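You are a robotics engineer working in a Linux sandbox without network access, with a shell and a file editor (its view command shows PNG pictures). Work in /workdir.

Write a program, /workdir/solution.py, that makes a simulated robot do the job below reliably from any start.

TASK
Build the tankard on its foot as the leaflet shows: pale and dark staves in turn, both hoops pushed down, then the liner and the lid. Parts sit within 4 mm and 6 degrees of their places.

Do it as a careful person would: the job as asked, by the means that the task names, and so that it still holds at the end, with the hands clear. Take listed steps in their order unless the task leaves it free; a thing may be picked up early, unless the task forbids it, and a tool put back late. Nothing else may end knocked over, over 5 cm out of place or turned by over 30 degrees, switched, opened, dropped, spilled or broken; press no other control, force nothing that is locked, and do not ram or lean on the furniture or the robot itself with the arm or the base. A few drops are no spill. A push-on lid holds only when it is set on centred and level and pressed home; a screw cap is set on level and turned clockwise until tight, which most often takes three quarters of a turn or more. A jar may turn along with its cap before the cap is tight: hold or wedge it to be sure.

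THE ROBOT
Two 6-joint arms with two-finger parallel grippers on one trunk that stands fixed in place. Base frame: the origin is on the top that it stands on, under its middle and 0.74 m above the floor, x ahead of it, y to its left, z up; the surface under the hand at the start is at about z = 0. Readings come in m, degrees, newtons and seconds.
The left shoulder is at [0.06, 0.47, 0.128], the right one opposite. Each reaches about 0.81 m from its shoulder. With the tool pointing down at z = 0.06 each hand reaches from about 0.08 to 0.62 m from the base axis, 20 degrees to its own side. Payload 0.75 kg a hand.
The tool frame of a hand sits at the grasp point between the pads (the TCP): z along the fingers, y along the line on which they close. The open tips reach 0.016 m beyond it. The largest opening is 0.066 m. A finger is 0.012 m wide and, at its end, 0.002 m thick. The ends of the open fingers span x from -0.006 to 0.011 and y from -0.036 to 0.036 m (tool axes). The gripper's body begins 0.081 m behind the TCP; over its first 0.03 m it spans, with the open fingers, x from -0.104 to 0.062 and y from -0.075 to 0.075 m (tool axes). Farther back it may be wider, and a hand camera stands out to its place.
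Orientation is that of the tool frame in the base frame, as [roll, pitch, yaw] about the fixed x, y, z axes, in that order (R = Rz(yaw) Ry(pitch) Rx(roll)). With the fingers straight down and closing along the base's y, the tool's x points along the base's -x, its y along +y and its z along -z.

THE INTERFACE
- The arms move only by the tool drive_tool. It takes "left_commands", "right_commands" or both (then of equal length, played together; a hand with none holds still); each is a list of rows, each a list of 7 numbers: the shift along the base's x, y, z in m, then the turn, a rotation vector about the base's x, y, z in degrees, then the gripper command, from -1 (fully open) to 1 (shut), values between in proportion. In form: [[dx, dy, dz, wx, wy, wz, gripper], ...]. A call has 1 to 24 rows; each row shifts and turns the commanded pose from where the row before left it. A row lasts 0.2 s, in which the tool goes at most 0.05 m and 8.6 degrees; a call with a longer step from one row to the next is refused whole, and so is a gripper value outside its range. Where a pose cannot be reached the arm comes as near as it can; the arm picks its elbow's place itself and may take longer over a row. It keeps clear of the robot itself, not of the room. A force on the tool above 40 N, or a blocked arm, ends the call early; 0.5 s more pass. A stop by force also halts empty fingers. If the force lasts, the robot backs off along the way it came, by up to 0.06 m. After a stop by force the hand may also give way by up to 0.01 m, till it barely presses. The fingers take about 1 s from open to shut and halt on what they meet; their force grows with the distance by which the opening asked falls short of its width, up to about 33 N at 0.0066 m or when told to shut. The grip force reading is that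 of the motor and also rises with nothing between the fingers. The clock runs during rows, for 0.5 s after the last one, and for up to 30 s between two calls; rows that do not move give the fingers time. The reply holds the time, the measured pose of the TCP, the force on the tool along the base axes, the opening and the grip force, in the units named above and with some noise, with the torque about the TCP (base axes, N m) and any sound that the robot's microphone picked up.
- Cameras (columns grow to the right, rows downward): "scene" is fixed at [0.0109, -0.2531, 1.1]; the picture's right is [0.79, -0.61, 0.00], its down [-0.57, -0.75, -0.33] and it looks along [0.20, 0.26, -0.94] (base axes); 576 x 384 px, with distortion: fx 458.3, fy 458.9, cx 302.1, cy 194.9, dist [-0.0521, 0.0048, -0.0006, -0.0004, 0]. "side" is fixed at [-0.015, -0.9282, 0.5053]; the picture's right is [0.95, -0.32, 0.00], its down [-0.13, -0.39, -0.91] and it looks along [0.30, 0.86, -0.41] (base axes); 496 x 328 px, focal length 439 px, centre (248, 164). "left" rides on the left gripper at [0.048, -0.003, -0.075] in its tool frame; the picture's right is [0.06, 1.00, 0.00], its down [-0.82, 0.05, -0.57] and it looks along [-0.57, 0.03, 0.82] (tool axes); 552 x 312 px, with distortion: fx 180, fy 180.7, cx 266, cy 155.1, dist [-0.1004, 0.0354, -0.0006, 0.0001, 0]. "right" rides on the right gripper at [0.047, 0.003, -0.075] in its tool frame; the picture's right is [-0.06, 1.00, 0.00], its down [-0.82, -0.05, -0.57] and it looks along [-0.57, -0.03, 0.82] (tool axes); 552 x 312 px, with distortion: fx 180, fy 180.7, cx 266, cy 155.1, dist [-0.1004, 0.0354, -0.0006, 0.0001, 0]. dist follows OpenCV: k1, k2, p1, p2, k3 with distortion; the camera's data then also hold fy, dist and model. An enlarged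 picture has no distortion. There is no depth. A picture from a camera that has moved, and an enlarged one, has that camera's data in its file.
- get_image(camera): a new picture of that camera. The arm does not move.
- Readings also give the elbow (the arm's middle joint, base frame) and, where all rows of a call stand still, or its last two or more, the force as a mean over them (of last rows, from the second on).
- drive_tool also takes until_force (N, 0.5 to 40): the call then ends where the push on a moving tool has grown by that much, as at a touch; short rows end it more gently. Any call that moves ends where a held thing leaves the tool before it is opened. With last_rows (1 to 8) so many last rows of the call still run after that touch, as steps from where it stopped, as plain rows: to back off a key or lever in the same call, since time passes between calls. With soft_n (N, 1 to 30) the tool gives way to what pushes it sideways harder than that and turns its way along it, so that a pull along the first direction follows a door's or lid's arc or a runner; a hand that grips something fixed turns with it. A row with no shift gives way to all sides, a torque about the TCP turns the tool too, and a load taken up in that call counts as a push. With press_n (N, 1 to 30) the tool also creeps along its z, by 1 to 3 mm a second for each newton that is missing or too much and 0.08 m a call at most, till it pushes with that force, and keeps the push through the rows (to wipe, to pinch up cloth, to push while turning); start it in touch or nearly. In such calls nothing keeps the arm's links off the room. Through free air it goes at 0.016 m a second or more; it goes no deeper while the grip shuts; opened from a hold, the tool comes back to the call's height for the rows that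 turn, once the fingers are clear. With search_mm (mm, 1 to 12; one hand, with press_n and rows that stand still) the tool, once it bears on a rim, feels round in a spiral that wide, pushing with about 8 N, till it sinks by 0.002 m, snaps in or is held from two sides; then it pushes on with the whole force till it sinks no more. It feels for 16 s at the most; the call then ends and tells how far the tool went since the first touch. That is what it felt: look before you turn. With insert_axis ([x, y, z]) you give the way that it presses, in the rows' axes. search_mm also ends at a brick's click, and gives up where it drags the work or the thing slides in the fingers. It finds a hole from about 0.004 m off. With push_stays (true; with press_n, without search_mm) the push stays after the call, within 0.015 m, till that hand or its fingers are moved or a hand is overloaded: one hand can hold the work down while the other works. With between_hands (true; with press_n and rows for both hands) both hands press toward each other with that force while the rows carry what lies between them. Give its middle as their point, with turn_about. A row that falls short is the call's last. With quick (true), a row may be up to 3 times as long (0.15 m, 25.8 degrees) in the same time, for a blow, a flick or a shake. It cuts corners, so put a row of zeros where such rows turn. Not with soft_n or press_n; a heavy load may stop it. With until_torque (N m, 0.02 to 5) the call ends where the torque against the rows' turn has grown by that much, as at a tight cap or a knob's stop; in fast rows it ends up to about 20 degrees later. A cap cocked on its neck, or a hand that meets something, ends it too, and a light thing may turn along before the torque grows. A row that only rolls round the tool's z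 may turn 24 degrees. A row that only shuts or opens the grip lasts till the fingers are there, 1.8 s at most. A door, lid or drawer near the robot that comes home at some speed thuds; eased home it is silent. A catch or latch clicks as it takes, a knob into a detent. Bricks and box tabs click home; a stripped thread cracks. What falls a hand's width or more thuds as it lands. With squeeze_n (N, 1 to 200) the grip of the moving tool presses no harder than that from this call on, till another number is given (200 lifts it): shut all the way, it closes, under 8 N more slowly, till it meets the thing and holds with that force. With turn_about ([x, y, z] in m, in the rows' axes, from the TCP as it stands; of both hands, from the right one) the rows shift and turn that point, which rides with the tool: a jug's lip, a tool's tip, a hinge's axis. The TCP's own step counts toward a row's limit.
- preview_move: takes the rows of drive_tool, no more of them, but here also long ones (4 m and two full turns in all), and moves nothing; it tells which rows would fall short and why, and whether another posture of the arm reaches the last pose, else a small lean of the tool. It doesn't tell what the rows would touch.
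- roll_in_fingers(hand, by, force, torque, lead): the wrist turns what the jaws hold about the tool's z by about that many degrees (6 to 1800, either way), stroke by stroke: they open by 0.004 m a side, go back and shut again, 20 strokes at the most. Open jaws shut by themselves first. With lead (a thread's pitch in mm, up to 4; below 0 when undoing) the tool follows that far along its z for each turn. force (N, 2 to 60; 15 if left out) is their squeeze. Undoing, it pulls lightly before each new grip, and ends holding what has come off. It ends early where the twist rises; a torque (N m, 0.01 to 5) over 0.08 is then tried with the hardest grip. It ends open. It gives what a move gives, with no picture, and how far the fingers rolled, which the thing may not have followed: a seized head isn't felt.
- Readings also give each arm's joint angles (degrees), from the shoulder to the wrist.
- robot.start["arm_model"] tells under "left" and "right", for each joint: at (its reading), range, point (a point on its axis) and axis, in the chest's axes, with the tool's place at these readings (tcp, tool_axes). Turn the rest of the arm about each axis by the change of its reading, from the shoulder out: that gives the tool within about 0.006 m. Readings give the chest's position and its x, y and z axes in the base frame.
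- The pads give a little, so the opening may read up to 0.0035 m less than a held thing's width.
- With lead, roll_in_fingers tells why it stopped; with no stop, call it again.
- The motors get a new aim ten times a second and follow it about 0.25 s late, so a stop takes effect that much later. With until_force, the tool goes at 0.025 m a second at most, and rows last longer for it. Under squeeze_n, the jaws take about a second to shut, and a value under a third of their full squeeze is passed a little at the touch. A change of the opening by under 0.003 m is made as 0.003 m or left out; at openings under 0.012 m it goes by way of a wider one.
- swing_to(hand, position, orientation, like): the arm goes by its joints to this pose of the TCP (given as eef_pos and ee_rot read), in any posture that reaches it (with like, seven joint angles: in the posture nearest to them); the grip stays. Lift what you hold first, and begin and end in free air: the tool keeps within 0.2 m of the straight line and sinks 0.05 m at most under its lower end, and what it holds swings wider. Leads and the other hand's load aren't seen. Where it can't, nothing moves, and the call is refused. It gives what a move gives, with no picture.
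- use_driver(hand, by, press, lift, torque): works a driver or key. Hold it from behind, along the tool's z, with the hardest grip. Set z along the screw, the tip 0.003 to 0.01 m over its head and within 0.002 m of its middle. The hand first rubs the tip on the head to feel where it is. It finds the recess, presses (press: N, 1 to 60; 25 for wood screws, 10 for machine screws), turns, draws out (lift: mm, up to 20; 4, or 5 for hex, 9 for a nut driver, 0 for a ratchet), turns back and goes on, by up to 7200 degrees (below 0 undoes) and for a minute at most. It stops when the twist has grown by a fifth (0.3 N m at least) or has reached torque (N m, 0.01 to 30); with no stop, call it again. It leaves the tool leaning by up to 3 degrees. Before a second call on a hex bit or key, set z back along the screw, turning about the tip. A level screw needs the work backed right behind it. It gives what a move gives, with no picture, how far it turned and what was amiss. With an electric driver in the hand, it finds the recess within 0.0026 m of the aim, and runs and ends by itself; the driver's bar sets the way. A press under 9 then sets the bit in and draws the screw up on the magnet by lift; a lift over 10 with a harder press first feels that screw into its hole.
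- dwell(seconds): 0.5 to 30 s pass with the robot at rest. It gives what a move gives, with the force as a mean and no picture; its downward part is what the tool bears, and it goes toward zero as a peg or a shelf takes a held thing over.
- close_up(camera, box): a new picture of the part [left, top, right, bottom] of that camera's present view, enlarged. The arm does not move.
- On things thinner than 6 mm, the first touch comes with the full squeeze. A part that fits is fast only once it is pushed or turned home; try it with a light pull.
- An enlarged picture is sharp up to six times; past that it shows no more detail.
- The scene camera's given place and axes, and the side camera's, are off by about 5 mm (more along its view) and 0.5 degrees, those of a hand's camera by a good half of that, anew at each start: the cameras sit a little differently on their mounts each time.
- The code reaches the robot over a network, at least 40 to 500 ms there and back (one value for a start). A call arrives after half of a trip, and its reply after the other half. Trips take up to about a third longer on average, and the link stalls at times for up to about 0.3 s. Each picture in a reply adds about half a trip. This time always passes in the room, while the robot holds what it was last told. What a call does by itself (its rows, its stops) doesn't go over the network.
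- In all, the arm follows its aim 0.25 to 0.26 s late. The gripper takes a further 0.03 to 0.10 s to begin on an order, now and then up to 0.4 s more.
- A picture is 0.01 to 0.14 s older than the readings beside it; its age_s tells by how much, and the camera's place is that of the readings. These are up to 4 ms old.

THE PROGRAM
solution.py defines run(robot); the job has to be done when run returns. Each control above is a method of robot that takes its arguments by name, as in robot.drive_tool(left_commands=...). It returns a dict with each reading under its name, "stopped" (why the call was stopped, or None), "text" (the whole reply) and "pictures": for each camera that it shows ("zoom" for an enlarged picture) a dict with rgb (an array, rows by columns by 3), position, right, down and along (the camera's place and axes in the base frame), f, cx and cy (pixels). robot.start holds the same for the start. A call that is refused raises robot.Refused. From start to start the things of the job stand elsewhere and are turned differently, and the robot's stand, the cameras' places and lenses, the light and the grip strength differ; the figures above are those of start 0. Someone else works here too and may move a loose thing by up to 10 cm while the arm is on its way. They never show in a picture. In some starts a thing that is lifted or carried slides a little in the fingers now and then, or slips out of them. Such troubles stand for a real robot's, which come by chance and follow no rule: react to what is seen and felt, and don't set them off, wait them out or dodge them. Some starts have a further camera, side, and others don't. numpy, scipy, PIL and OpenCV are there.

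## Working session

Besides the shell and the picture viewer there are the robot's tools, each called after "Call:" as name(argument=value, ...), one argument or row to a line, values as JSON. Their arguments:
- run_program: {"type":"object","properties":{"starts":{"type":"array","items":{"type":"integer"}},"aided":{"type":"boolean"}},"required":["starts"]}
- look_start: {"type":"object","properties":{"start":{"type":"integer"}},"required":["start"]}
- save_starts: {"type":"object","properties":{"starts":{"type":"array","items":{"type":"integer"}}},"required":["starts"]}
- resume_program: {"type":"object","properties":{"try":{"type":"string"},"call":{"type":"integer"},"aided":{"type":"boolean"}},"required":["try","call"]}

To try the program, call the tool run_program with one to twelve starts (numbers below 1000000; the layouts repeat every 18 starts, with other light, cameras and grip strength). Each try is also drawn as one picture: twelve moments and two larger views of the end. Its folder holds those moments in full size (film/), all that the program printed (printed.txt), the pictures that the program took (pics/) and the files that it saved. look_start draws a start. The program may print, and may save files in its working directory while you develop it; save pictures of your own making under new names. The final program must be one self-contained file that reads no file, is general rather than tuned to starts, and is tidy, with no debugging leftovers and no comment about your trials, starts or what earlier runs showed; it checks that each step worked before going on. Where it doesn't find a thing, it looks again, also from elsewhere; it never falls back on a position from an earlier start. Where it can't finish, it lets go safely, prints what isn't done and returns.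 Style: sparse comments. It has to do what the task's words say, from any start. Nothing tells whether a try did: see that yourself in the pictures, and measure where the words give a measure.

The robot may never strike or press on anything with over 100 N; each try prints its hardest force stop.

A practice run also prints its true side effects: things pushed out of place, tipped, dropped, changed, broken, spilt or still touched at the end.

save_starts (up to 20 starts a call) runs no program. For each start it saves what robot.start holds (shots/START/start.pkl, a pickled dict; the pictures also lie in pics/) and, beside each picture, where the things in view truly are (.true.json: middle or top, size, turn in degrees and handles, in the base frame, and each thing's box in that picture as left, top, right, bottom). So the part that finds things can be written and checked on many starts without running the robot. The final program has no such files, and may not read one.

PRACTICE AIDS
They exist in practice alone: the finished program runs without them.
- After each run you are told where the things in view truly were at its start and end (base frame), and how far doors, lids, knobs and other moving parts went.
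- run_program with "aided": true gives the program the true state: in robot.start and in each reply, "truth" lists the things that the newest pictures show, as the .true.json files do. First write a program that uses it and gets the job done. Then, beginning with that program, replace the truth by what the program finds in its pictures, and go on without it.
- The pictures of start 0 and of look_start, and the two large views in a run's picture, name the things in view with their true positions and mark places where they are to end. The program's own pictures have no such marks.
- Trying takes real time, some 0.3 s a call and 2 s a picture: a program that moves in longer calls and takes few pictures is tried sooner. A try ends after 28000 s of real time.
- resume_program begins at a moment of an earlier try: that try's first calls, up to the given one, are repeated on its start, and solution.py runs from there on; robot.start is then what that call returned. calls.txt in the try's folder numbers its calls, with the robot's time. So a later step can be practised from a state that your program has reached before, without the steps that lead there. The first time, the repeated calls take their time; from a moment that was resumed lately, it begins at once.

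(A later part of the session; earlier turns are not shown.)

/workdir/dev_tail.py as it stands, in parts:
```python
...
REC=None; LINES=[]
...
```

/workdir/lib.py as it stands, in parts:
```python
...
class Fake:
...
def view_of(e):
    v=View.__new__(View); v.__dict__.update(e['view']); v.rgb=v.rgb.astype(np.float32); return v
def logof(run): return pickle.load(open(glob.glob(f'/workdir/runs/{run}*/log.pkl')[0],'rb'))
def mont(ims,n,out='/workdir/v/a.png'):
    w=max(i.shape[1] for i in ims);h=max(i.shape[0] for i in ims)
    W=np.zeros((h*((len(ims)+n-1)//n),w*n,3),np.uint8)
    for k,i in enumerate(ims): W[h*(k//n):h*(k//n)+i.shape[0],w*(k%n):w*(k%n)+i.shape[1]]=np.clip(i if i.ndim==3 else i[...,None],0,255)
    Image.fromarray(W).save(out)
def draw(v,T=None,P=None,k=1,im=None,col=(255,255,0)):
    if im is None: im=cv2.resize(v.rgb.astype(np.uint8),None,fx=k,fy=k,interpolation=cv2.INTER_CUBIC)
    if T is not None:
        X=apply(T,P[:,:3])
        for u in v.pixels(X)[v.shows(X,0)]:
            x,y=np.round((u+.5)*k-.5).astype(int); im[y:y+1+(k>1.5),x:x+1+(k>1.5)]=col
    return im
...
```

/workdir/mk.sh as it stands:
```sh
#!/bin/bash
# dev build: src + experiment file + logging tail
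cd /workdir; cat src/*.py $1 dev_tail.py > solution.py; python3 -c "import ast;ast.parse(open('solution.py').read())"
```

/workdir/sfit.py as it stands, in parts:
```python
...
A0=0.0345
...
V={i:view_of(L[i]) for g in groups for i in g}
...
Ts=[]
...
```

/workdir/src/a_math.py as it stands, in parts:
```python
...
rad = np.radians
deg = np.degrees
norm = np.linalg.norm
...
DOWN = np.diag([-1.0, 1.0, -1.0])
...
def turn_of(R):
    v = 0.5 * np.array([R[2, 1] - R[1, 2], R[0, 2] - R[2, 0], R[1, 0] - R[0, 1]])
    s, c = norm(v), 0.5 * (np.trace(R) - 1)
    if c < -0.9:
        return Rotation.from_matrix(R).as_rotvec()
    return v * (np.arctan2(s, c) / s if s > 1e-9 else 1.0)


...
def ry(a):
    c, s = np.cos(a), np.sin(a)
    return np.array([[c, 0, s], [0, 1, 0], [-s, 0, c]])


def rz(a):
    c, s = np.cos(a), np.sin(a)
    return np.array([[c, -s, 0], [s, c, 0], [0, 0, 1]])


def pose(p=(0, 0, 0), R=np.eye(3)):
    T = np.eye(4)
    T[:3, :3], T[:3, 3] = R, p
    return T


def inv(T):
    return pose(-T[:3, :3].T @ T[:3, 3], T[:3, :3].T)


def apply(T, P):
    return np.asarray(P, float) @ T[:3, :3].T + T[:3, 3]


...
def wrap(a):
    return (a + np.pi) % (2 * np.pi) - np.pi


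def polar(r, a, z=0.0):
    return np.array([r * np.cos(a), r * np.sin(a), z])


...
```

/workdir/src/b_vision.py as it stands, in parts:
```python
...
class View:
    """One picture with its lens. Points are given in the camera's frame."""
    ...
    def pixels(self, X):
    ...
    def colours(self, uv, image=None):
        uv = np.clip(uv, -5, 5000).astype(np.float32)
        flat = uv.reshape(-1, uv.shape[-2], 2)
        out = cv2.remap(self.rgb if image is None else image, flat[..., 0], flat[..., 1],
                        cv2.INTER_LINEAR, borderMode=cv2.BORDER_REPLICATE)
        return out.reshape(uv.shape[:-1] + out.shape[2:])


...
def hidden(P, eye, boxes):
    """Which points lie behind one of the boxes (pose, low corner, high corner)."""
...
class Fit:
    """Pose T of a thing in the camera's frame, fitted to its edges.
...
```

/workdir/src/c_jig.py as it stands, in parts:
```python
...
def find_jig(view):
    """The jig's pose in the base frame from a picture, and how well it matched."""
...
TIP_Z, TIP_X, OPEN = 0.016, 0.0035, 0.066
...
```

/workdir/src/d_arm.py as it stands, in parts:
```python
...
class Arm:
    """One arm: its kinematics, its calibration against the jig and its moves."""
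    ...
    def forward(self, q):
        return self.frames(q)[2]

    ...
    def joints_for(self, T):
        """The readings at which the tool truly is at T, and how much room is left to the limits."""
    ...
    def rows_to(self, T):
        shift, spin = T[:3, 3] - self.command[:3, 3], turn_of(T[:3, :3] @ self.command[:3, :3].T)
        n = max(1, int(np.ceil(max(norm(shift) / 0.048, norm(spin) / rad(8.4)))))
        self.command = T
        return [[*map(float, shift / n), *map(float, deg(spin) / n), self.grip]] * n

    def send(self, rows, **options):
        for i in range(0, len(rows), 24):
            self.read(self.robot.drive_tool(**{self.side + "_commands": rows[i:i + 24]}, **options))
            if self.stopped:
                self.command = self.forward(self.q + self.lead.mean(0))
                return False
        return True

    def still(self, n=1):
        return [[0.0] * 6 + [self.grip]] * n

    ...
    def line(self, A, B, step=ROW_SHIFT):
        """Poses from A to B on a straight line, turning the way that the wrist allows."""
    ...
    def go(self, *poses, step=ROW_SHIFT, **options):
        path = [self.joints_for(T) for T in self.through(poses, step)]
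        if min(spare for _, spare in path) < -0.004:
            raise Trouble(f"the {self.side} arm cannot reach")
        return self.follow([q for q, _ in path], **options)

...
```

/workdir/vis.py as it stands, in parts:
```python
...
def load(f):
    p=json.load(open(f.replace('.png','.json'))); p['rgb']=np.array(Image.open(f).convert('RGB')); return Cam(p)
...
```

View /workdir/v/a.png

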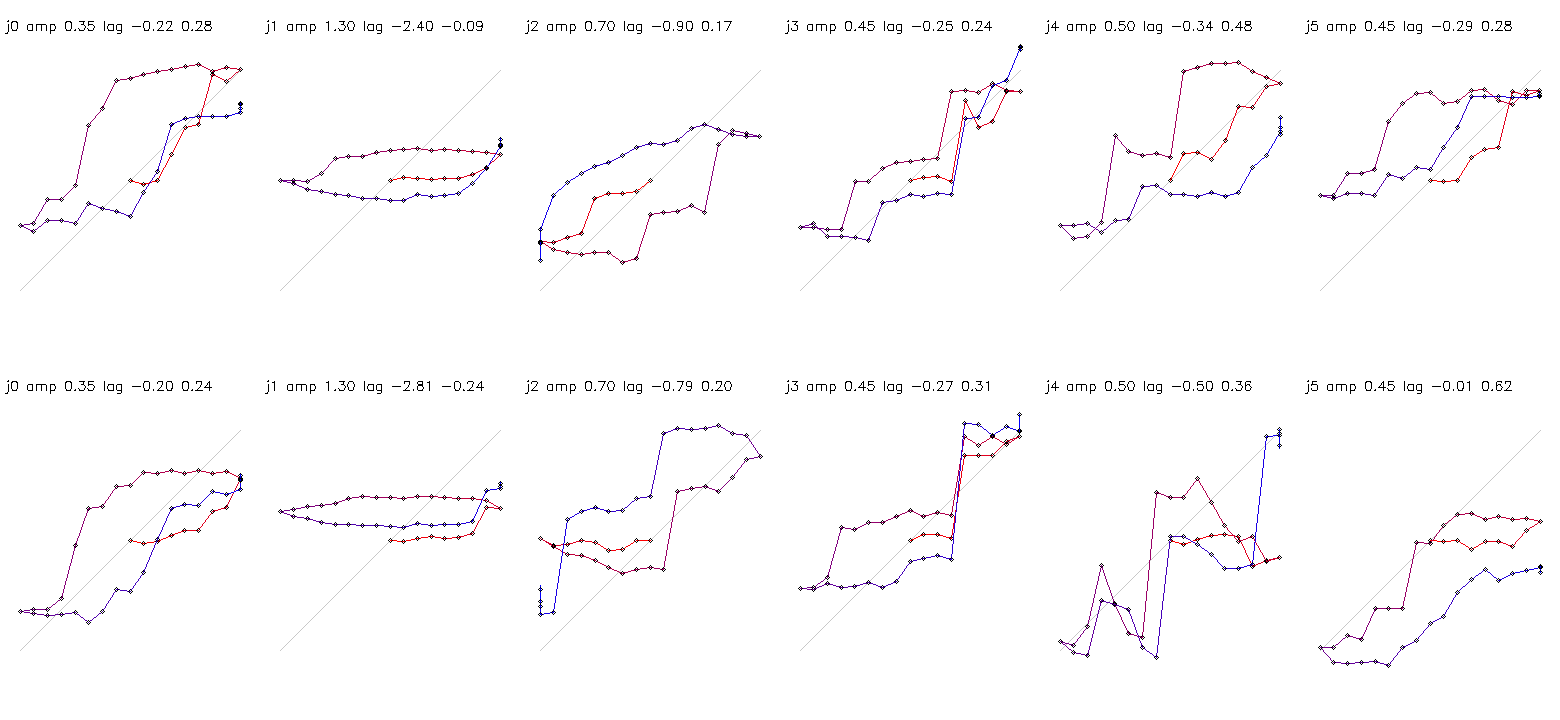

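```bash
cd /workdir
cat > e3.py <<'E'

def main(robot):
    out=[]
    L=Arm(robot,'left'); J,_=find_jig(View(robot.start['pictures']['scene'])); L.jig=J
    R=Arm(robot,'right'); R.jig=J; R.go(pose([-0.08,-0.3,0.22],DOWN))
    def rec(tag,g):
        r=REC.last; out.append((tag,r['t'],g.copy(),L.q.copy()))
    rng=np.random.default_rng(0)
    lead=rad(np.array([[0.13,-0.3,0.1,0.12,0.22,0.15],[-0.13,-2.3,-0.7,-0.12,-0.22,-0.15]]))
    mid=lead.mean(0)
    T=pose([0.03,-0.03,0.16],rz(rad(-40))@DOWN@ry(rad(-20)))
    L.go(T); g0=L.joints_for(T)[0]
    for name,amp,nout,nback,centre in (('A',.5,2,1,0),('B',1.0,2,2,0),('C',.3,2,1,0),('D',.5,2,1,1),('E',.6,2,3,0),('F',1.0,2,1,1)):
      for sg in (np.array([1,-1,1,1,-1,1]),np.array([-1,-1,-1,-1,1,-1])):
        for i in range(6):
            g=g0+rad(rng.normal(0,.15,6))
            away=np.where(sg>0,lead[0],lead[1]); home=np.where(sg>0,lead[1],lead[0])
            b=g+sg*rad(amp)
            rows=L.rows_to(L.forward(b+away))+L.still(nout-1)
            if nback>1: rows+=L.rows_to(L.forward(b+home))
            for s in np.arange(1,nback+1)/nback: rows+=L.rows_to(L.forward(b+s*(g-b)+home))
            rows+=L.still(1)
            if centre: rows+=L.still(1)+L.rows_to(L.forward(g+mid))
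            L.send(rows); rec((name,sg[0],'m'),g)
        L.send(L.still(8)); rec((name,sg[0],'s'),g)
    pickle.dump(out,open('db.pkl','wb'))
E
./mk.sh e3.py
```

```text
(no output)
```

Call:
run_program(
  starts=[16],
)

```text
start 16: the program ran to its end; ended at 153 s after 86 calls; force stops 0; side effects: none; picture: runs/010_start16/film.png
truly, at the start (base frame, m): pale stave middle [0.162, 0.105, 0.067], turned -180.0 degrees; pale stave middle [0.207, 0.105, 0.067], turned -180.0 degrees; pale stave middle [0.252, 0.105, 0.067], turned -180.0 degrees; pale stave middle [0.297, 0.105, 0.067], turned -180.0 degrees; pale stave middle [0.342, 0.105, 0.067], turned -180.0 degrees; pale stave middle [0.387, 0.105, 0.067], turned -180.0 degrees; dark stave middle [0.163, -0.184, 0.067], turned 0.0 degrees; dark stave middle [0.208, -0.184, 0.067], turned 0.0 degrees; dark stave middle [0.253, -0.184, 0.067], turned 0.0 degrees; dark stave middle [0.298, -0.184, 0.067], turned 0.0 degrees; dark stave middle [0.343, -0.184, 0.067], turned 0.0 degrees; dark stave middle [0.388, -0.184, 0.067], turned 0.0 degrees; plain hoop middle [0.068, 0.288, 0.008], turned 36.0 degrees; handle hoop middle [0.018, -0.224, 0.016], turned -80.0 degrees; steel liner middle [0.457, 0.278, 0.064], turned 2.0 degrees; tankard lid middle [0.366, -0.281, 0.022], turned 99.0 degrees
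truly, at the end (base frame, m): pale stave middle [0.162, 0.105, 0.067], turned -180.0 degrees; pale stave middle [0.207, 0.105, 0.067], turned -180.0 degrees; pale stave middle [0.252, 0.105, 0.067], turned -180.0 degrees; pale stave middle [0.297, 0.105, 0.067], turned -180.0 degrees; pale stave middle [0.342, 0.105, 0.067], turned -180.0 degrees; pale stave middle [0.387, 0.105, 0.067], turned -180.0 degrees; dark stave middle [0.163, -0.184, 0.067], turned 0.0 degrees; dark stave middle [0.208, -0.184, 0.067], turned 0.0 degrees; dark stave middle [0.253, -0.184, 0.067], turned 0.0 degrees; dark stave middle [0.298, -0.184, 0.067], turned 0.0 degrees; dark stave middle [0.343, -0.184, 0.067], turned 0.0 degrees; dark stave middle [0.388, -0.184, 0.067], turned 0.0 degrees; plain hoop middle [0.068, 0.288, 0.008], turned 36.0 degrees; handle hoop middle [0.018, -0.224, 0.016], turned -80.0 degrees; steel liner middle [0.457, 0.278, 0.064], turned 2.0 degrees; tankard lid middle [0.366, -0.281, 0.022], turned 99.0 degrees
```

```bash
cd /workdir; cat > t3.py <<'E'
from lib import *
D=pickle.load(open(sorted(glob.glob('runs/*/db.pkl'))[-1],'rb'))
a=Arm(Fake(16),'left')
for name in 'ABCDEF':
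  for s in (1,-1):
    W=[d for d in D if d[0]==(name,s,'m')]; S=[d for d in D if d[0]==(name,s,'s')][0]
    E=np.array([d[3]-d[2] for d in W])
    P=np.array([apply(a.forward(d[3]),[.04,0,.11])-apply(a.forward(d[2]),[.04,0,.11]) for d in W])*1e3
    print(name,s,'mean',deg(E.mean(0)),'sd',deg(E.std(0,ddof=1)),'xyz sd',P.std(0,ddof=1),'creep',(apply(a.forward(S[3]),[.04,0,.11])-apply(a.forward(W[-1][3]),[.04,0,.11]))*1e3)
E
python3 t3.py
```

```text
A 1 mean [-0.05  0.45 -0.25  0.06  0.18 -0.02] sd [0.08 0.2  0.6  0.14 0.33 0.22] xyz sd [0.99 0.76 2.42] creep [-0.07 -0.4   0.3 ]
A -1 mean [ 0.09 -0.12  0.56 -0.11 -0.17  0.08] sd [0.12 0.27 0.64 0.16 0.32 0.21] xyz sd [0.95 0.98 1.29] creep [ 0.46  0.3  -1.  ]
B 1 mean [-0.02  0.28 -0.47  0.11  0.33  0.07] sd [0.04 0.19 0.37 0.08 0.24 0.04] xyz sd [0.46 0.64 0.46] creep [-0.14 -0.41  0.1 ]
B -1 mean [ 0.01  0.1   0.15 -0.08  0.03 -0.  ] sd [0.08 0.28 0.54 0.13 0.4  0.18] xyz sd [0.64 0.74 1.72] creep [ 0.59  0.82 -1.79]
C 1 mean [-0.    0.56 -0.5  -0.03  0.27  0.03] sd [0.11 0.18 0.38 0.07 0.23 0.16] xyz sd [0.98 0.89 1.61] creep [-0.13 -0.07 -0.2 ]
C -1 mean [-0.02  0.28  0.59 -0.02 -0.25 -0.03] sd [0.09 0.35 0.55 0.13 0.25 0.18] xyz sd [1.13 1.39 3.34] creep [-0.09  0.64 -2.  ]
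D 1 mean [ 0.04  0.28 -0.38 -0.07  0.34  0.05] sd [0.07 0.15 0.61 0.09 0.37 0.07] xyz sd [0.91 1.02 3.22] creep [ 0.04 -0.19  0.1 ]
D -1 mean [-0.02  0.77 -0.73 -0.04  0.51  0.02] sd [0.07 0.3  0.68 0.09 0.4  0.16] xyz sd [0.87 1.18 2.53] creep [ 0.08 -0.12  0.4 ]
E 1 mean [ 0.08  0.38 -0.33 -0.01  0.1   0.08] sd [0.07 0.14 0.27 0.08 0.17 0.13] xyz sd [0.4  0.62 1.8 ] creep [-0.04 -0.36  0.1 ]
E -1 mean [ 0.04  0.19  0.24 -0.13 -0.08  0.02] sd [0.08 0.13 0.3  0.19 0.21 0.15] xyz sd [0.2  0.61 1.56] creep [ 0.02  0.8  -0.9 ]
F 1 mean [ 0.05 -0.1   0.17 -0.09  0.05  0.04] sd [0.05 0.29 0.62 0.06 0.31 0.16] xyz sd [0.53 1.2  1.88] creep [ 0.18  0.28 -0.4 ]
F -1 mean [-0.02  0.41 -0.57 -0.12  0.41  0.08] sd [0.05 0.15 0.22 0.06 0.14 0.07] xyz sd [0.65 0.52 1.43] creep [-0.04 -0.36  0.4 ]
```

```bash
cd /workdir; cat > t3.py <<'E'
from lib import *
D=pickle.load(open(sorted(glob.glob('runs/*/db.pkl'))[-1],'rb'))
a=Arm(Fake(16),'left')
print(deg(D[0][2]))
for d in D:
    if d[0][0] in 'BE':
        A,B=a.forward(d[2]),a.forward(d[3])
        print(d[0][0],d[0][1],d[0][2],f'{d[1]:.1f}',deg(d[2]-D[0][2]),'|',deg(d[3]-d[2]),(B[:3,3]-A[:3,3])*1e3,deg(turn_of(B[:3,:3]@A[:3,:3].T)))
E
python3 t3.py
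```

```text
[-68.25  40.56  43.61   9.89  78.4  -29.85]
B 1 m 27.8 [ 0.13 -0.07  0.18 -0.21 -0.02  0.09] | [-0.06  0.57 -1.03  0.13  0.59  0.06] [ 0.38 -1.14 -0.05] [ 0.17 -0.08  0.  ]
B 1 m 29.6 [-0.01  0.32 -0.07 -0.11  0.02 -0.22] | [-0.08  0.26 -0.37  0.13  0.2   0.04] [-0.16 -0.66 -0.49] [ 0.13 -0.09 -0.07]
B 1 m 31.4 [-0.21  0.11 -0.01  0.18 -0.03  0.2 ] | [ 0.03  0.31 -0.58 -0.06  0.55  0.03] [ 0.17  0.16 -0.2 ] [0.23 0.16 0.1 ]
B 1 m 33.2 [-0.06  0.26 -0.16 -0.13  0.12  0.1 ] | [-0.02 -0.01  0.1   0.14 -0.07  0.05] [ 0.18  0.1  -0.34] [ 0.08 -0.14 -0.07]
B 1 m 35.0 [ 0.01 -0.07 -0.3  -0.23  0.16  0.09] | [ 0.01  0.29 -0.6   0.15  0.38  0.15] [ 0.83 -0.22  0.42] [ 0.15 -0.14 -0.04]
B 1 m 36.8 [-0.04 -0.14  0.03 -0.21 -0.03  0.04] | [ 0.01  0.27 -0.34  0.15  0.33  0.08] [ 0.58  0.27 -0.96] [ 0.31 -0.05  0.  ]
B 1 s 38.9 [-0.04 -0.14  0.03 -0.21 -0.03  0.04] | [ 0.    0.31 -0.42  0.1   0.33  0.09] [ 0.48 -0.03 -0.86] [ 0.26 -0.03 -0.01]
B -1 m 40.7 [-0.36  0.08 -0.18  0.    0.07 -0.02] | [-0.04  0.04  0.06 -0.17 -0.05  0.06] [-0.95 -0.46 -0.76] [-0.01  0.16 -0.13]
B -1 m 42.5 [ 0.09 -0.09  0.12  0.09  0.21  0.12] | [ 0.05  0.13  0.59  0.01 -0.29  0.04] [ 0.27  0.79 -4.69] [ 0.41  0.14 -0.03]
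B -1 m 44.3 [ 0.1   0.15 -0.08 -0.23  0.06 -0.17] | [ 0.   -0.26  0.74 -0.04 -0.27 -0.26] [-0.59  1.15 -1.61] [0.11 0.16 0.2 ]
B -1 m 46.1 [-0.23  0.06 -0.18 -0.17 -0.08 -0.01] | [ 0.01 -0.12  0.41  0.06 -0.18 -0.12] [ 0.04  0.67 -1.1 ] [0.09 0.01 0.1 ]
B -1 m 47.9 [ 0.03  0.22 -0.1   0.14  0.29  0.12] | [ 0.13  0.43 -0.17 -0.29  0.23  0.26] [ 0.31  0.29 -3.82] [ 0.41  0.4  -0.1 ]
B -1 m 49.8 [-0.37  0.2  -0.05  0.05  0.14  0.  ] | [-0.09  0.41 -0.72 -0.06  0.75  0.  ] [-1.05 -0.13 -0.64] [0.38 0.23 0.03]
B -1 s 52.0 [-0.37  0.2  -0.05  0.05  0.14  0.  ] | [-0.02  0.59 -0.74 -0.04  0.81  0.02] [-0.34  0.24 -2.44] [0.6  0.28 0.1 ]
E 1 m 101.0 [-0.11  0.13 -0.27 -0.23  0.18  0.06] | [ 0.09  0.57 -0.4  -0.05  0.21  0.22] [ 0.99 -0.29 -3.73] [ 0.39  0.14 -0.09]
E 1 m 103.0 [-0.16  0.1  -0.14  0.03 -0.11  0.07] | [ 0.19  0.43 -0.31 -0.1   0.16  0.06] [ 1.76  0.22 -2.71] [0.23 0.18 0.15]
E 1 m 104.9 [ 0.16  0.12 -0.01 -0.58  0.12 -0.06] | [ 0.08  0.4  -0.84  0.    0.36  0.09] [ 1.26 -0.85  0.68] [-0.05 -0.05  0.05]
E 1 m 106.9 [-0.04 -0.07 -0.09  0.05  0.04 -0.12] | [-0.02  0.39 -0.13  0.11 -0.02 -0.15] [ 0.41 -0.54 -3.21] [0.23 0.02 0.13]
E 1 m 108.9 [ 0.17 -0.15  0.06  0.01 -0.04 -0.1 ] | [ 0.03  0.35 -0.09  0.06 -0.05  0.1 ] [ 0.73 -0.36 -3.01] [ 0.24 -0.   -0.06]
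E 1 m 110.9 [-0.16  0.12 -0.04 -0.1  -0.08 -0.01] | [ 0.1   0.14 -0.2  -0.08 -0.04  0.16] [ 1.02 -0.35 -0.24] [-0.07 -0.   -0.07]
E 1 s 113.1 [-0.16  0.12 -0.04 -0.1  -0.08 -0.01] | [ 0.08  0.19 -0.29 -0.06 -0.03  0.15] [ 0.93 -0.65 -0.14] [-0.1  -0.03 -0.08]
E -1 m 115.0 [ 0.12  0.   -0.03 -0.07  0.09 -0.1 ] | [ 0.12  0.34  0.47 -0.31 -0.24  0.02] [ 0.    0.43 -6.34] [0.42 0.49 0.03]
E -1 m 117.0 [ 0.03 -0.21  0.   -0.05  0.13 -0.11] | [ 0.   -0.01  0.45 -0.   -0.24 -0.17] [-0.2   0.41 -2.49] [0.15 0.11 0.12]
E -1 m 119.0 [ 0.03 -0.14  0.08 -0.27 -0.08 -0.02] | [ 0.12  0.25  0.02 -0.24  0.2   0.05] [ 0.19  0.76 -3.08] [0.35 0.39 0.08]
E -1 m 121.0 [ 0.2   0.06 -0.13 -0.23  0.05 -0.06] | [ 0.09  0.29 -0.14 -0.35  0.03  0.27] [-0.1  -0.48 -2.41] [ 0.11  0.34 -0.2 ]
E -1 m 123.0 [ 0.23  0.11 -0.33  0.29  0.02 -0.19] | [-0.05  0.2   0.02  0.04  0.1  -0.08] [-0.46  0.08 -2.3 ] [0.29 0.1  0.04]
E -1 m 125.0 [ 0.2   0.01 -0.15  0.02  0.21  0.09] | [-0.06  0.07  0.59  0.09 -0.32  0.04] [-0.5   0.31 -4.01] [ 0.36  0.03 -0.14]
E -1 s 127.2 [ 0.2   0.01 -0.15  0.02  0.21  0.09] | [-0.04  0.08  0.71  0.11 -0.31  0.03] [-0.4   0.81 -4.91] [ 0.51  0.07 -0.11]
```

```bash
cd /workdir; cat > t3.py <<'E'
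from lib import *
for n in range(0,18,2):
    f=Fake(n)
    for h in ('left','right'):
        a=Arm(f,h); print(n,h,a.told[:3,3]*1e3,deg(turn_of(rz(-a.q[0])@a.told[:3,:3]@DOWN.T@rz(a.q[0]))),deg(a.q),a.force)
E
python3 t3.py
```

```text
0 left [339.2 101.4 215.4] [ 0.04  0.72 -0.1 ] [-52.86  21.8   62.38   0.01  96.57 -52.73] [-1.   0.3 -0.3]
0 right [ 315.6 -161.3  260. ] [-0.03  0.5   0.2 ] [50.36  9.04 72.43 -0.02 99.07 50.13] [-0.9  0.  -0.2]
2 left [342.2  93.5 214.6] [ 0.04  0.72 -0.  ] [-53.14  23.76  59.38   0.03  97.56 -53.12] [ 0.6 -0.1  0.2]
2 right [ 320.  -151.5  215.6] [-0.07  0.72  0.  ] [50.75 10.61 78.76 -0.04 91.36 50.73] [-0.5  0.1  0.2]
4 left [330.2 128.4 215.3] [-0.    0.64 -0.  ] [-51.62  15.66  71.61  -0.05  93.41 -51.56] [ 0.1  0.1 -0.4]
4 right [ 317.4 -157.6  241.7] [0.12 0.49 0.1 ] [50.45  9.38 75.41  0.1  95.66 50.33] [ 0.3  0.  -0.6]
6 left [304.9 180.2 242.4] [ 0.02  0.64 -0.1 ] [-49.8    4.4   81.87   0.01  94.43 -49.7 ] [ 0.4  0.  -0.2]
6 right [339.5 -99.9 215.2] [0.1 0.7 0.2] [52.9  22.08 61.96  0.11 96.67 52.66] [ 0.8 -1.2  0.2]
8 left [367.  200.3 216. ] [-0.03  0.64 -0.1 ] [-41.29  10.12  79.38  -0.01  91.26 -41.19] [ 0.9 -0.1  1.1]
8 right [ 318.4 -155.6  215.7] [0.05 0.56 0.2 ] [50.56  9.66 80.07  0.02 90.84 50.33] [-0.1 -0.6 -0.7]
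10 left [342.9  90.6 214.4] [ 0.02  0.86 -0.1 ] [-53.29  24.59  58.15   0.01  98.2  -53.19] [ 1.4 -0.5  0.6]
10 right [ 321.6 -148.1  215.3] [-0.15  0.65  0.  ] [50.94 11.34 77.82 -0.11 91.55 50.92] [-0.1  0.4  0.9]
12 left [323.7 144.4 248.6] [-0.01  0.78 -0.1 ] [-50.99  12.83  69.29  -0.    98.67 -50.9 ] [ 0.5  0.1 -0.2]
12 right [ 334.  -117.5  215.3] [-0.05  0.72  0.  ] [52.14 18.1  67.99 -0.04 94.67 52.12] [-0.1 -0.1 -0.3]
14 left [349.6  58.6 234.9] [-0.01  0.86 -0.  ] [-54.83  35.27  36.02  -0.04 109.55 -54.82] [-0.2  1.3 -1.1]
14 right [ 316.7 -158.9  215.9] [0.05 0.56 0.2 ] [50.45  8.91 80.97  0.06 90.68 50.28] [-0.4  0.  -0.4]
16 left [335.9 112.9 215.4] [-0.01  0.64 -0.  ] [-52.27  19.12  66.39  -0.06  95.16 -52.24] [-0.7 -0.2  0.3]
16 right [ 312.1 -168.6  270.4] [0.05 0.56 0.1 ] [ 50.05   7.73  72.08   0.06 100.66  49.98] [ 0.1  0.3 -0.6]
```

```bash
cd /workdir; cat > src/c_parts.py <<'E'


# --------------------------------------------------------------- the parts

SLOT_RADIUS, GROOVE_FLOOR = 0.0347, 0.008
STAVE_LENGTH, STAVE_HALF = 0.125, 0.0092
# A stave's frame: under the middle of its flat inner face, x outward. Sections: thickness, from, to.
STAVE_SECTIONS = ((0.013, 0.0012, 0.042), (0.011, 0.042, 0.097), (0.009, 0.097, 0.12))
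STAVE_BOX = np.array([[0.0005, -0.0105, 0.0], [0.0105, 0.0105, STAVE_LENGTH]])


def stave_point(thickness, angle, z):
    return polar(SLOT_RADIUS + thickness, angle, z) - [SLOT_RADIUS, 0, 0]


def stave_edges(eye, boxes=()):
    half, out = rad(14.8), []
    sight = eye[:2] + [SLOT_RADIUS, 0]
    for s in (1, -1):
        side = (eye[:2] - [0, s * STAVE_HALF]) @ [-np.sin(half), s * np.cos(half)] > 0
        if side or eye[0] < 0:
            out.append(line([0, s * STAVE_HALF, 0.003], [0, s * STAVE_HALF, 0.118], 36))
        for thickness, low, high in STAVE_SECTIONS:
            n = int((high - low) / 0.003)
            graze = np.arccos(min(1, (SLOT_RADIUS + thickness) / norm(sight)))
            facing = np.arctan2(sight[1], sight[0])
            if side or abs(wrap(s * half - facing)) < graze:
                out.append(line(stave_point(thickness, s * half, low + 0.002), stave_point(thickness, s * half, high - 0.001), n))
            outline = wrap(facing + s * graze)
            if abs(outline) < half:
                out.append(line(stave_point(thickness, outline, low + 0.002), stave_point(thickness, outline, high - 0.001), n))
            if side and high < 0.1:
                out.append(line(stave_point(thickness - 0.0015, s * half, high), stave_point(thickness - 0.0005, s * half, high), 3))
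        if side:
            out.append(line(stave_point(0.0025, s * half, 0.0012), stave_point(0.0115, s * half, 0.0012), 10))
        out.append(line(stave_point(0.0024, s * half, STAVE_LENGTH), stave_point(0.0055, s * half, STAVE_LENGTH), 6))
    out.append(line([0.0005, -0.008, STAVE_LENGTH], [0.0005, 0.008, STAVE_LENGTH], 8))
    edges = np.vstack(out)
    return edges[~hidden(edges[:, :3], eye, boxes)]
E
cat > t2.py <<'E'
from lib import *
L=logof('007')
def face_grasp(side,tilt,depth=0.012):
    R=rz(rad(90*side))@DOWN@ry(rad(tilt))
    return pose(np.array([0.004,0,0.125-depth])-R@[TIP_X,0,0.006],R)
a=Arm(Fake(16),'left')
ims=[]
for i in (3,5):
    v=view_of(L[i]); T=inv(a.mount)@inv(face_grasp(-1,0))
    fs=[Fit([v],stave_edges,T,[.004]*3+[rad(3),rad(1.5),rad(2)],(14,9,6,4,3),T@pose(d)) for d in itertools.product((-.003,0,.003),(-.004,0,.004),(-.003,0,.003))]
    f=max(fs,key=lambda f:f.count); print(f.count,f.share,f.x*[1e3,1e3,1e3,57,57,57],np.sqrt(np.diag(f.cov))*[1e3,1e3,1e3,57,57,57])
    ims.append(draw(v,f.T,stave_edges(inv(f.T)[:3,3]),k=3)[:,350:800])
    ims.append(draw(v,k=3)[:,350:800])
mont(ims,4)
E
python3 t2.py
```

```text
116 0.7837837837837838 [-1.38 -7.68 -5.26  0.02 -0.71 -1.39] [0.08 0.11 0.42 0.09 0.04 0.33]
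118 0.7972972972972973 [-1.46 -8.07 -7.53 -0.17 -0.67 -1.62] [0.09 0.11 0.34 0.11 0.04 0.36]
```

View /workdir/v/a.png

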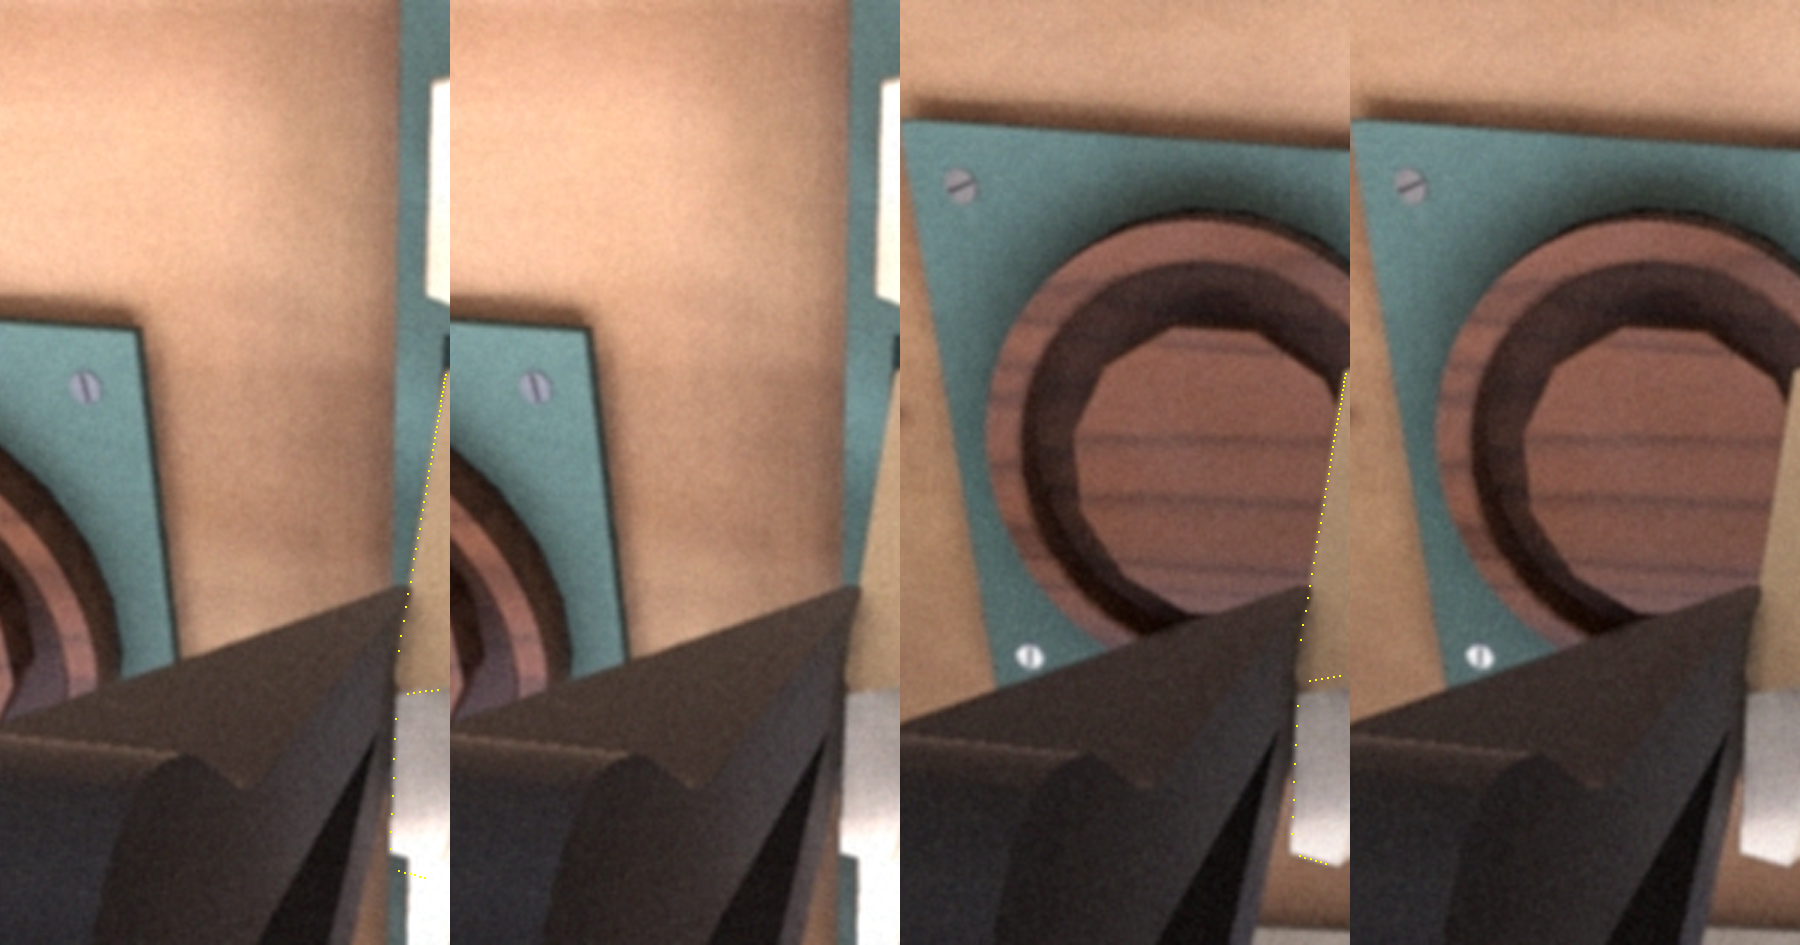

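```bash
cd /workdir; sed -i 's/\[:,350:800\]/[250:,680:1030]/g' t2.py; python3 t2.py
```

```text
116 0.7837837837837838 [-1.38 -7.68 -5.26  0.02 -0.71 -1.39] [0.08 0.11 0.42 0.09 0.04 0.33]
118 0.7972972972972973 [-1.46 -8.07 -7.53 -0.17 -0.67 -1.62] [0.09 0.11 0.34 0.11 0.04 0.36]
```

View /workdir/v/a.png

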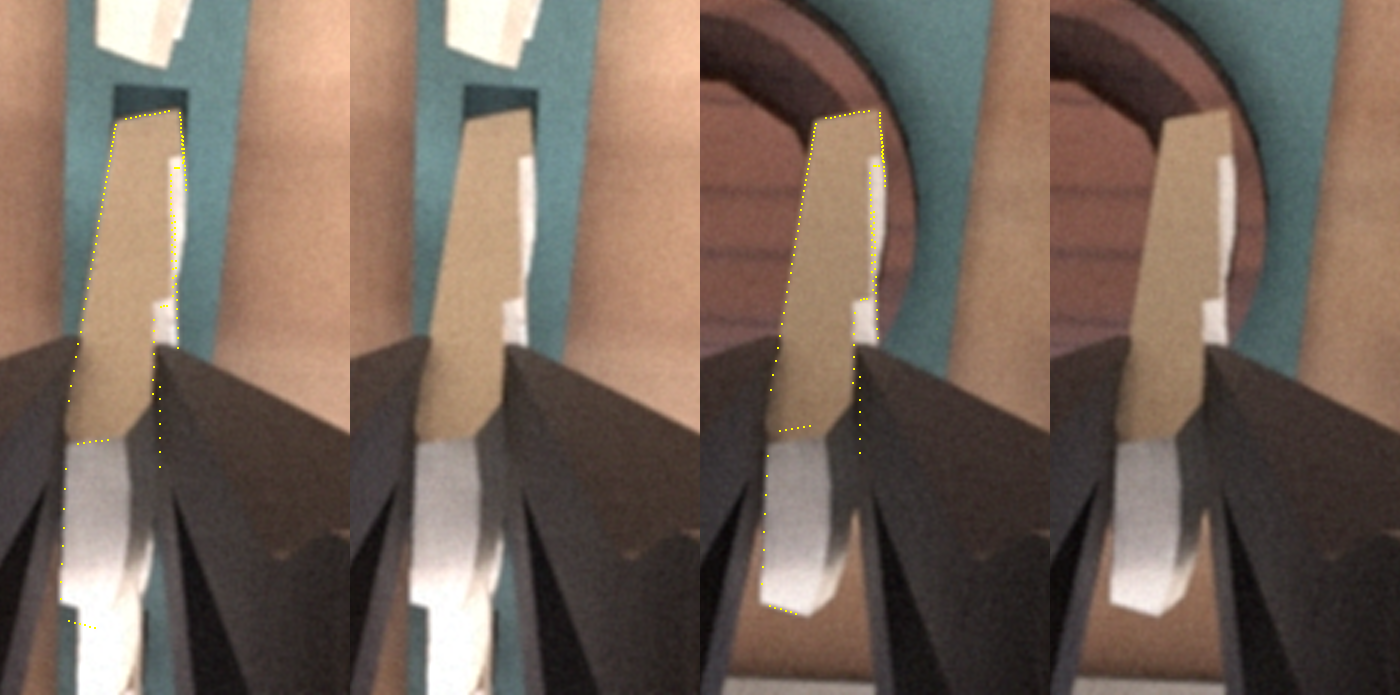

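```bash
cd /workdir; cat >> sfit.py <<'E'
T=Ts[2]; eye=inv(T)[:3,3]; s=np.sign(eye[1]); print(eye)
ims=[]
for i,z0 in ((15,-.004),(16,.034),(17,.089),(17,.113)):
    k=40000
    zz,rr=np.mgrid[z0+.016:z0:-1/k,0.0335:0.0495:1/k]
    P=np.stack([rr*np.cos(rad(15.1))-A0,s*rr*np.sin(rad(15.1)),zz],-1)
    im=V[i].colours(V[i].pixels(apply(T,P))).astype(np.uint8).copy()
    for z in np.arange(np.ceil(z0*1e3),z0*1e3+16):
        y=int((z0+.016-z/1e3)*k); im[y:y+1,::6]=(0,0,255); cv2.putText(im,str(int(z)),(0,y-2),0,.5,(255,255,0))
    for r in range(34,50):
        x=int((r/1e3-.0335)*k); im[::6,x:x+1]=(0,0,255); cv2.putText(im,str(r),(x,14),0,.45,(255,255,0))
    ims.append(im)
mont(ims,2)
E
python3 sfit.py | tail -1
```

```text
[-0.   -0.16  0.09]
```

View /workdir/v/a.png

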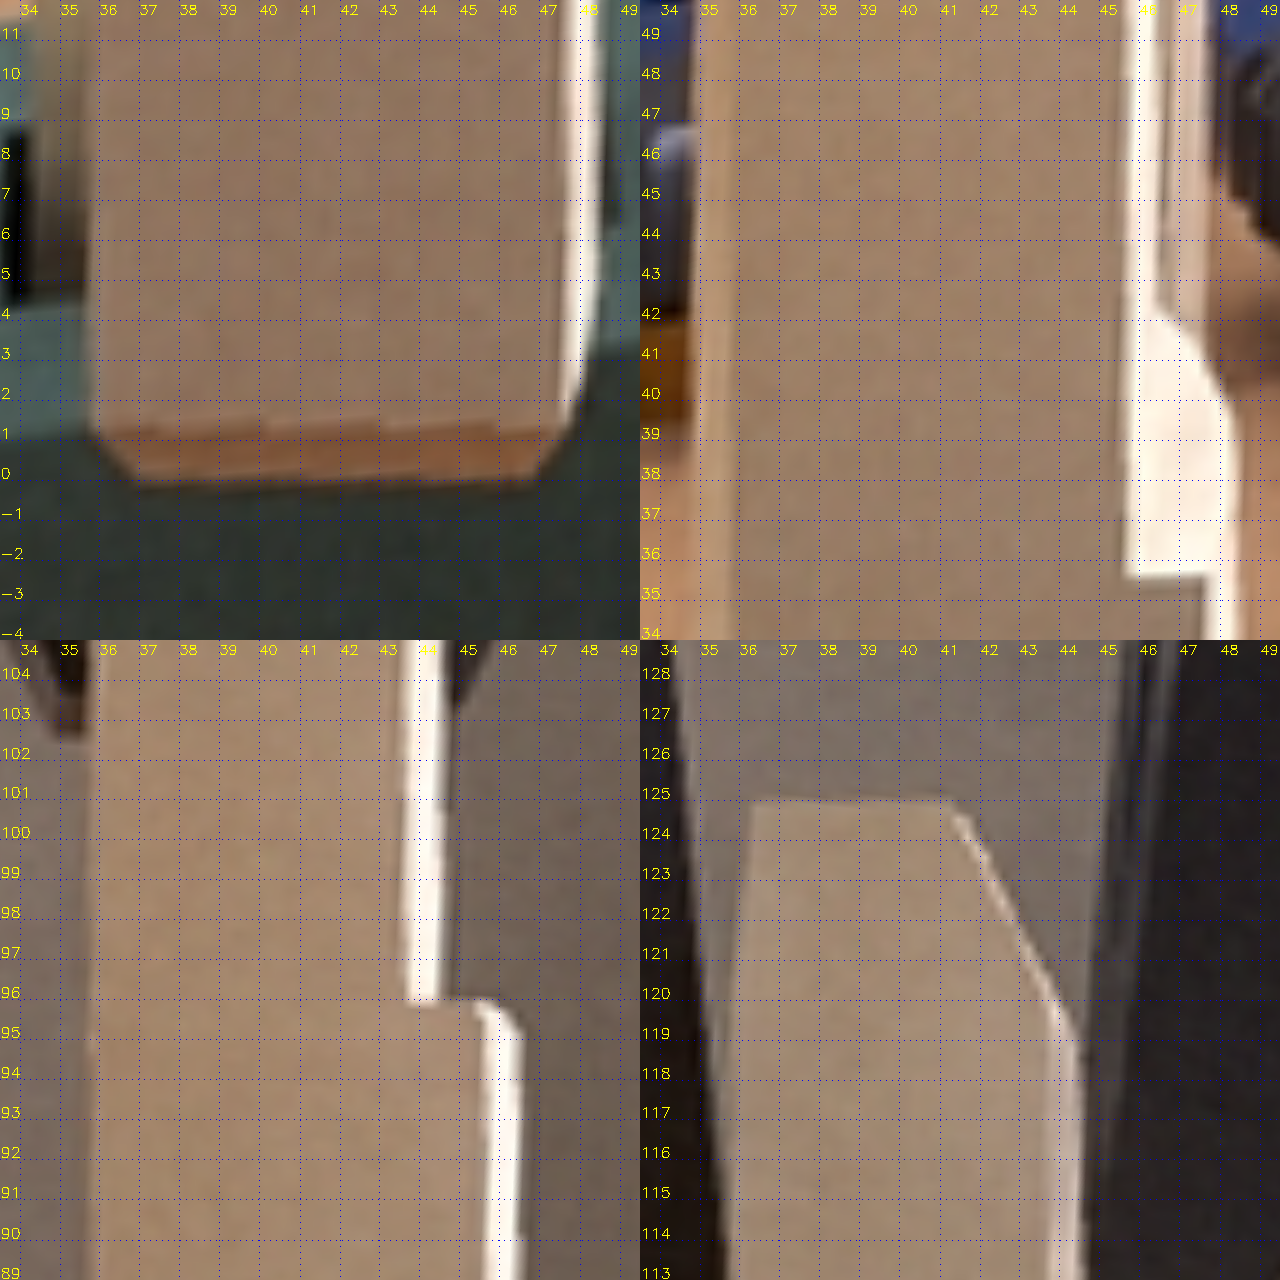

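```bash
cd /workdir
cat > src/c_parts.py <<'E'


# --------------------------------------------------------------- the parts

SLOT_RADIUS, GROOVE_FLOOR = 0.0345, 0.008
STAVE_LENGTH, STAVE_HALF = 0.125, 0.0092
# A stave's frame lies under the middle of its flat inner face, with x outward.
# Its three sections: thickness, from, to.
STAVE_SECTIONS = ((0.013, 0.002, 0.036), (0.011, 0.036, 0.096), (0.009, 0.096, 0.119))
STAVE_BOX = np.array([[0.0005, -0.0095, 0.0], [0.009, 0.0095, STAVE_LENGTH]])


def stave_point(thickness, angle, z):
    return polar(SLOT_RADIUS + thickness, angle, z) - [SLOT_RADIUS, 0, 0]


def stave_edges(eye, boxes=()):
    half, top, out = rad(15), STAVE_LENGTH, []
    sight = eye[:2] + [SLOT_RADIUS, 0]
    facing = np.arctan2(sight[1], sight[0])
    for s in (1, -1):
        def across(inner, outer, z, n):
            return line(stave_point(inner, s * half, z), stave_point(outer, s * half, z), n)

        def upright(thickness, angle, low, high):
            return line(stave_point(thickness, angle, low + 0.002), stave_point(thickness, angle, high - 0.001),
                        int((high - low) / 0.004))

        side = np.sin(s * facing - half) > 0
        if side or eye[0] < 0:
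            out.append(upright(0.0012, s * half, 0.002, 0.119))
        for thickness, low, high in STAVE_SECTIONS:
            graze = np.arccos(min(1, (SLOT_RADIUS + thickness) / norm(sight)))
            if side or abs(wrap(s * half - facing)) < graze:
                out.append(upright(thickness, s * half, low, high))
            elif abs(wrap(facing + s * graze)) < half:
                out.append(upright(thickness, facing + s * graze, low, high))
        if side:
            out += [across(0.0025, 0.012, 0.002, 12), across(0.0116, 0.0124, 0.036, 4), across(0.0095, 0.01, 0.096, 4)]
        out.append(across(0.0025, 0.0058, top, 8))
    rim = [stave_point(0.0064, a, top) for a in np.linspace(-0.22, 0.22, 5)]
    out += [line(a, b, 2) for a, b in zip(rim, rim[1:])] + [line([0.0006, -0.008, top], [0.0006, 0.008, top], 8)]
    edges = np.vstack(out)
    return edges[~hidden(edges[:, :3], eye, boxes)]
E
python3 t2.py
```

```text
112 0.8175182481751825 [-1.45 -7.51 -4.95  0.02 -0.69 -1.76] [0.09 0.12 0.51 0.09 0.04 0.3 ]
113 0.8248175182481752 [-1.55 -7.52 -5.11  0.07 -0.62 -1.72] [0.09 0.1  0.33 0.08 0.04 0.3 ]
```

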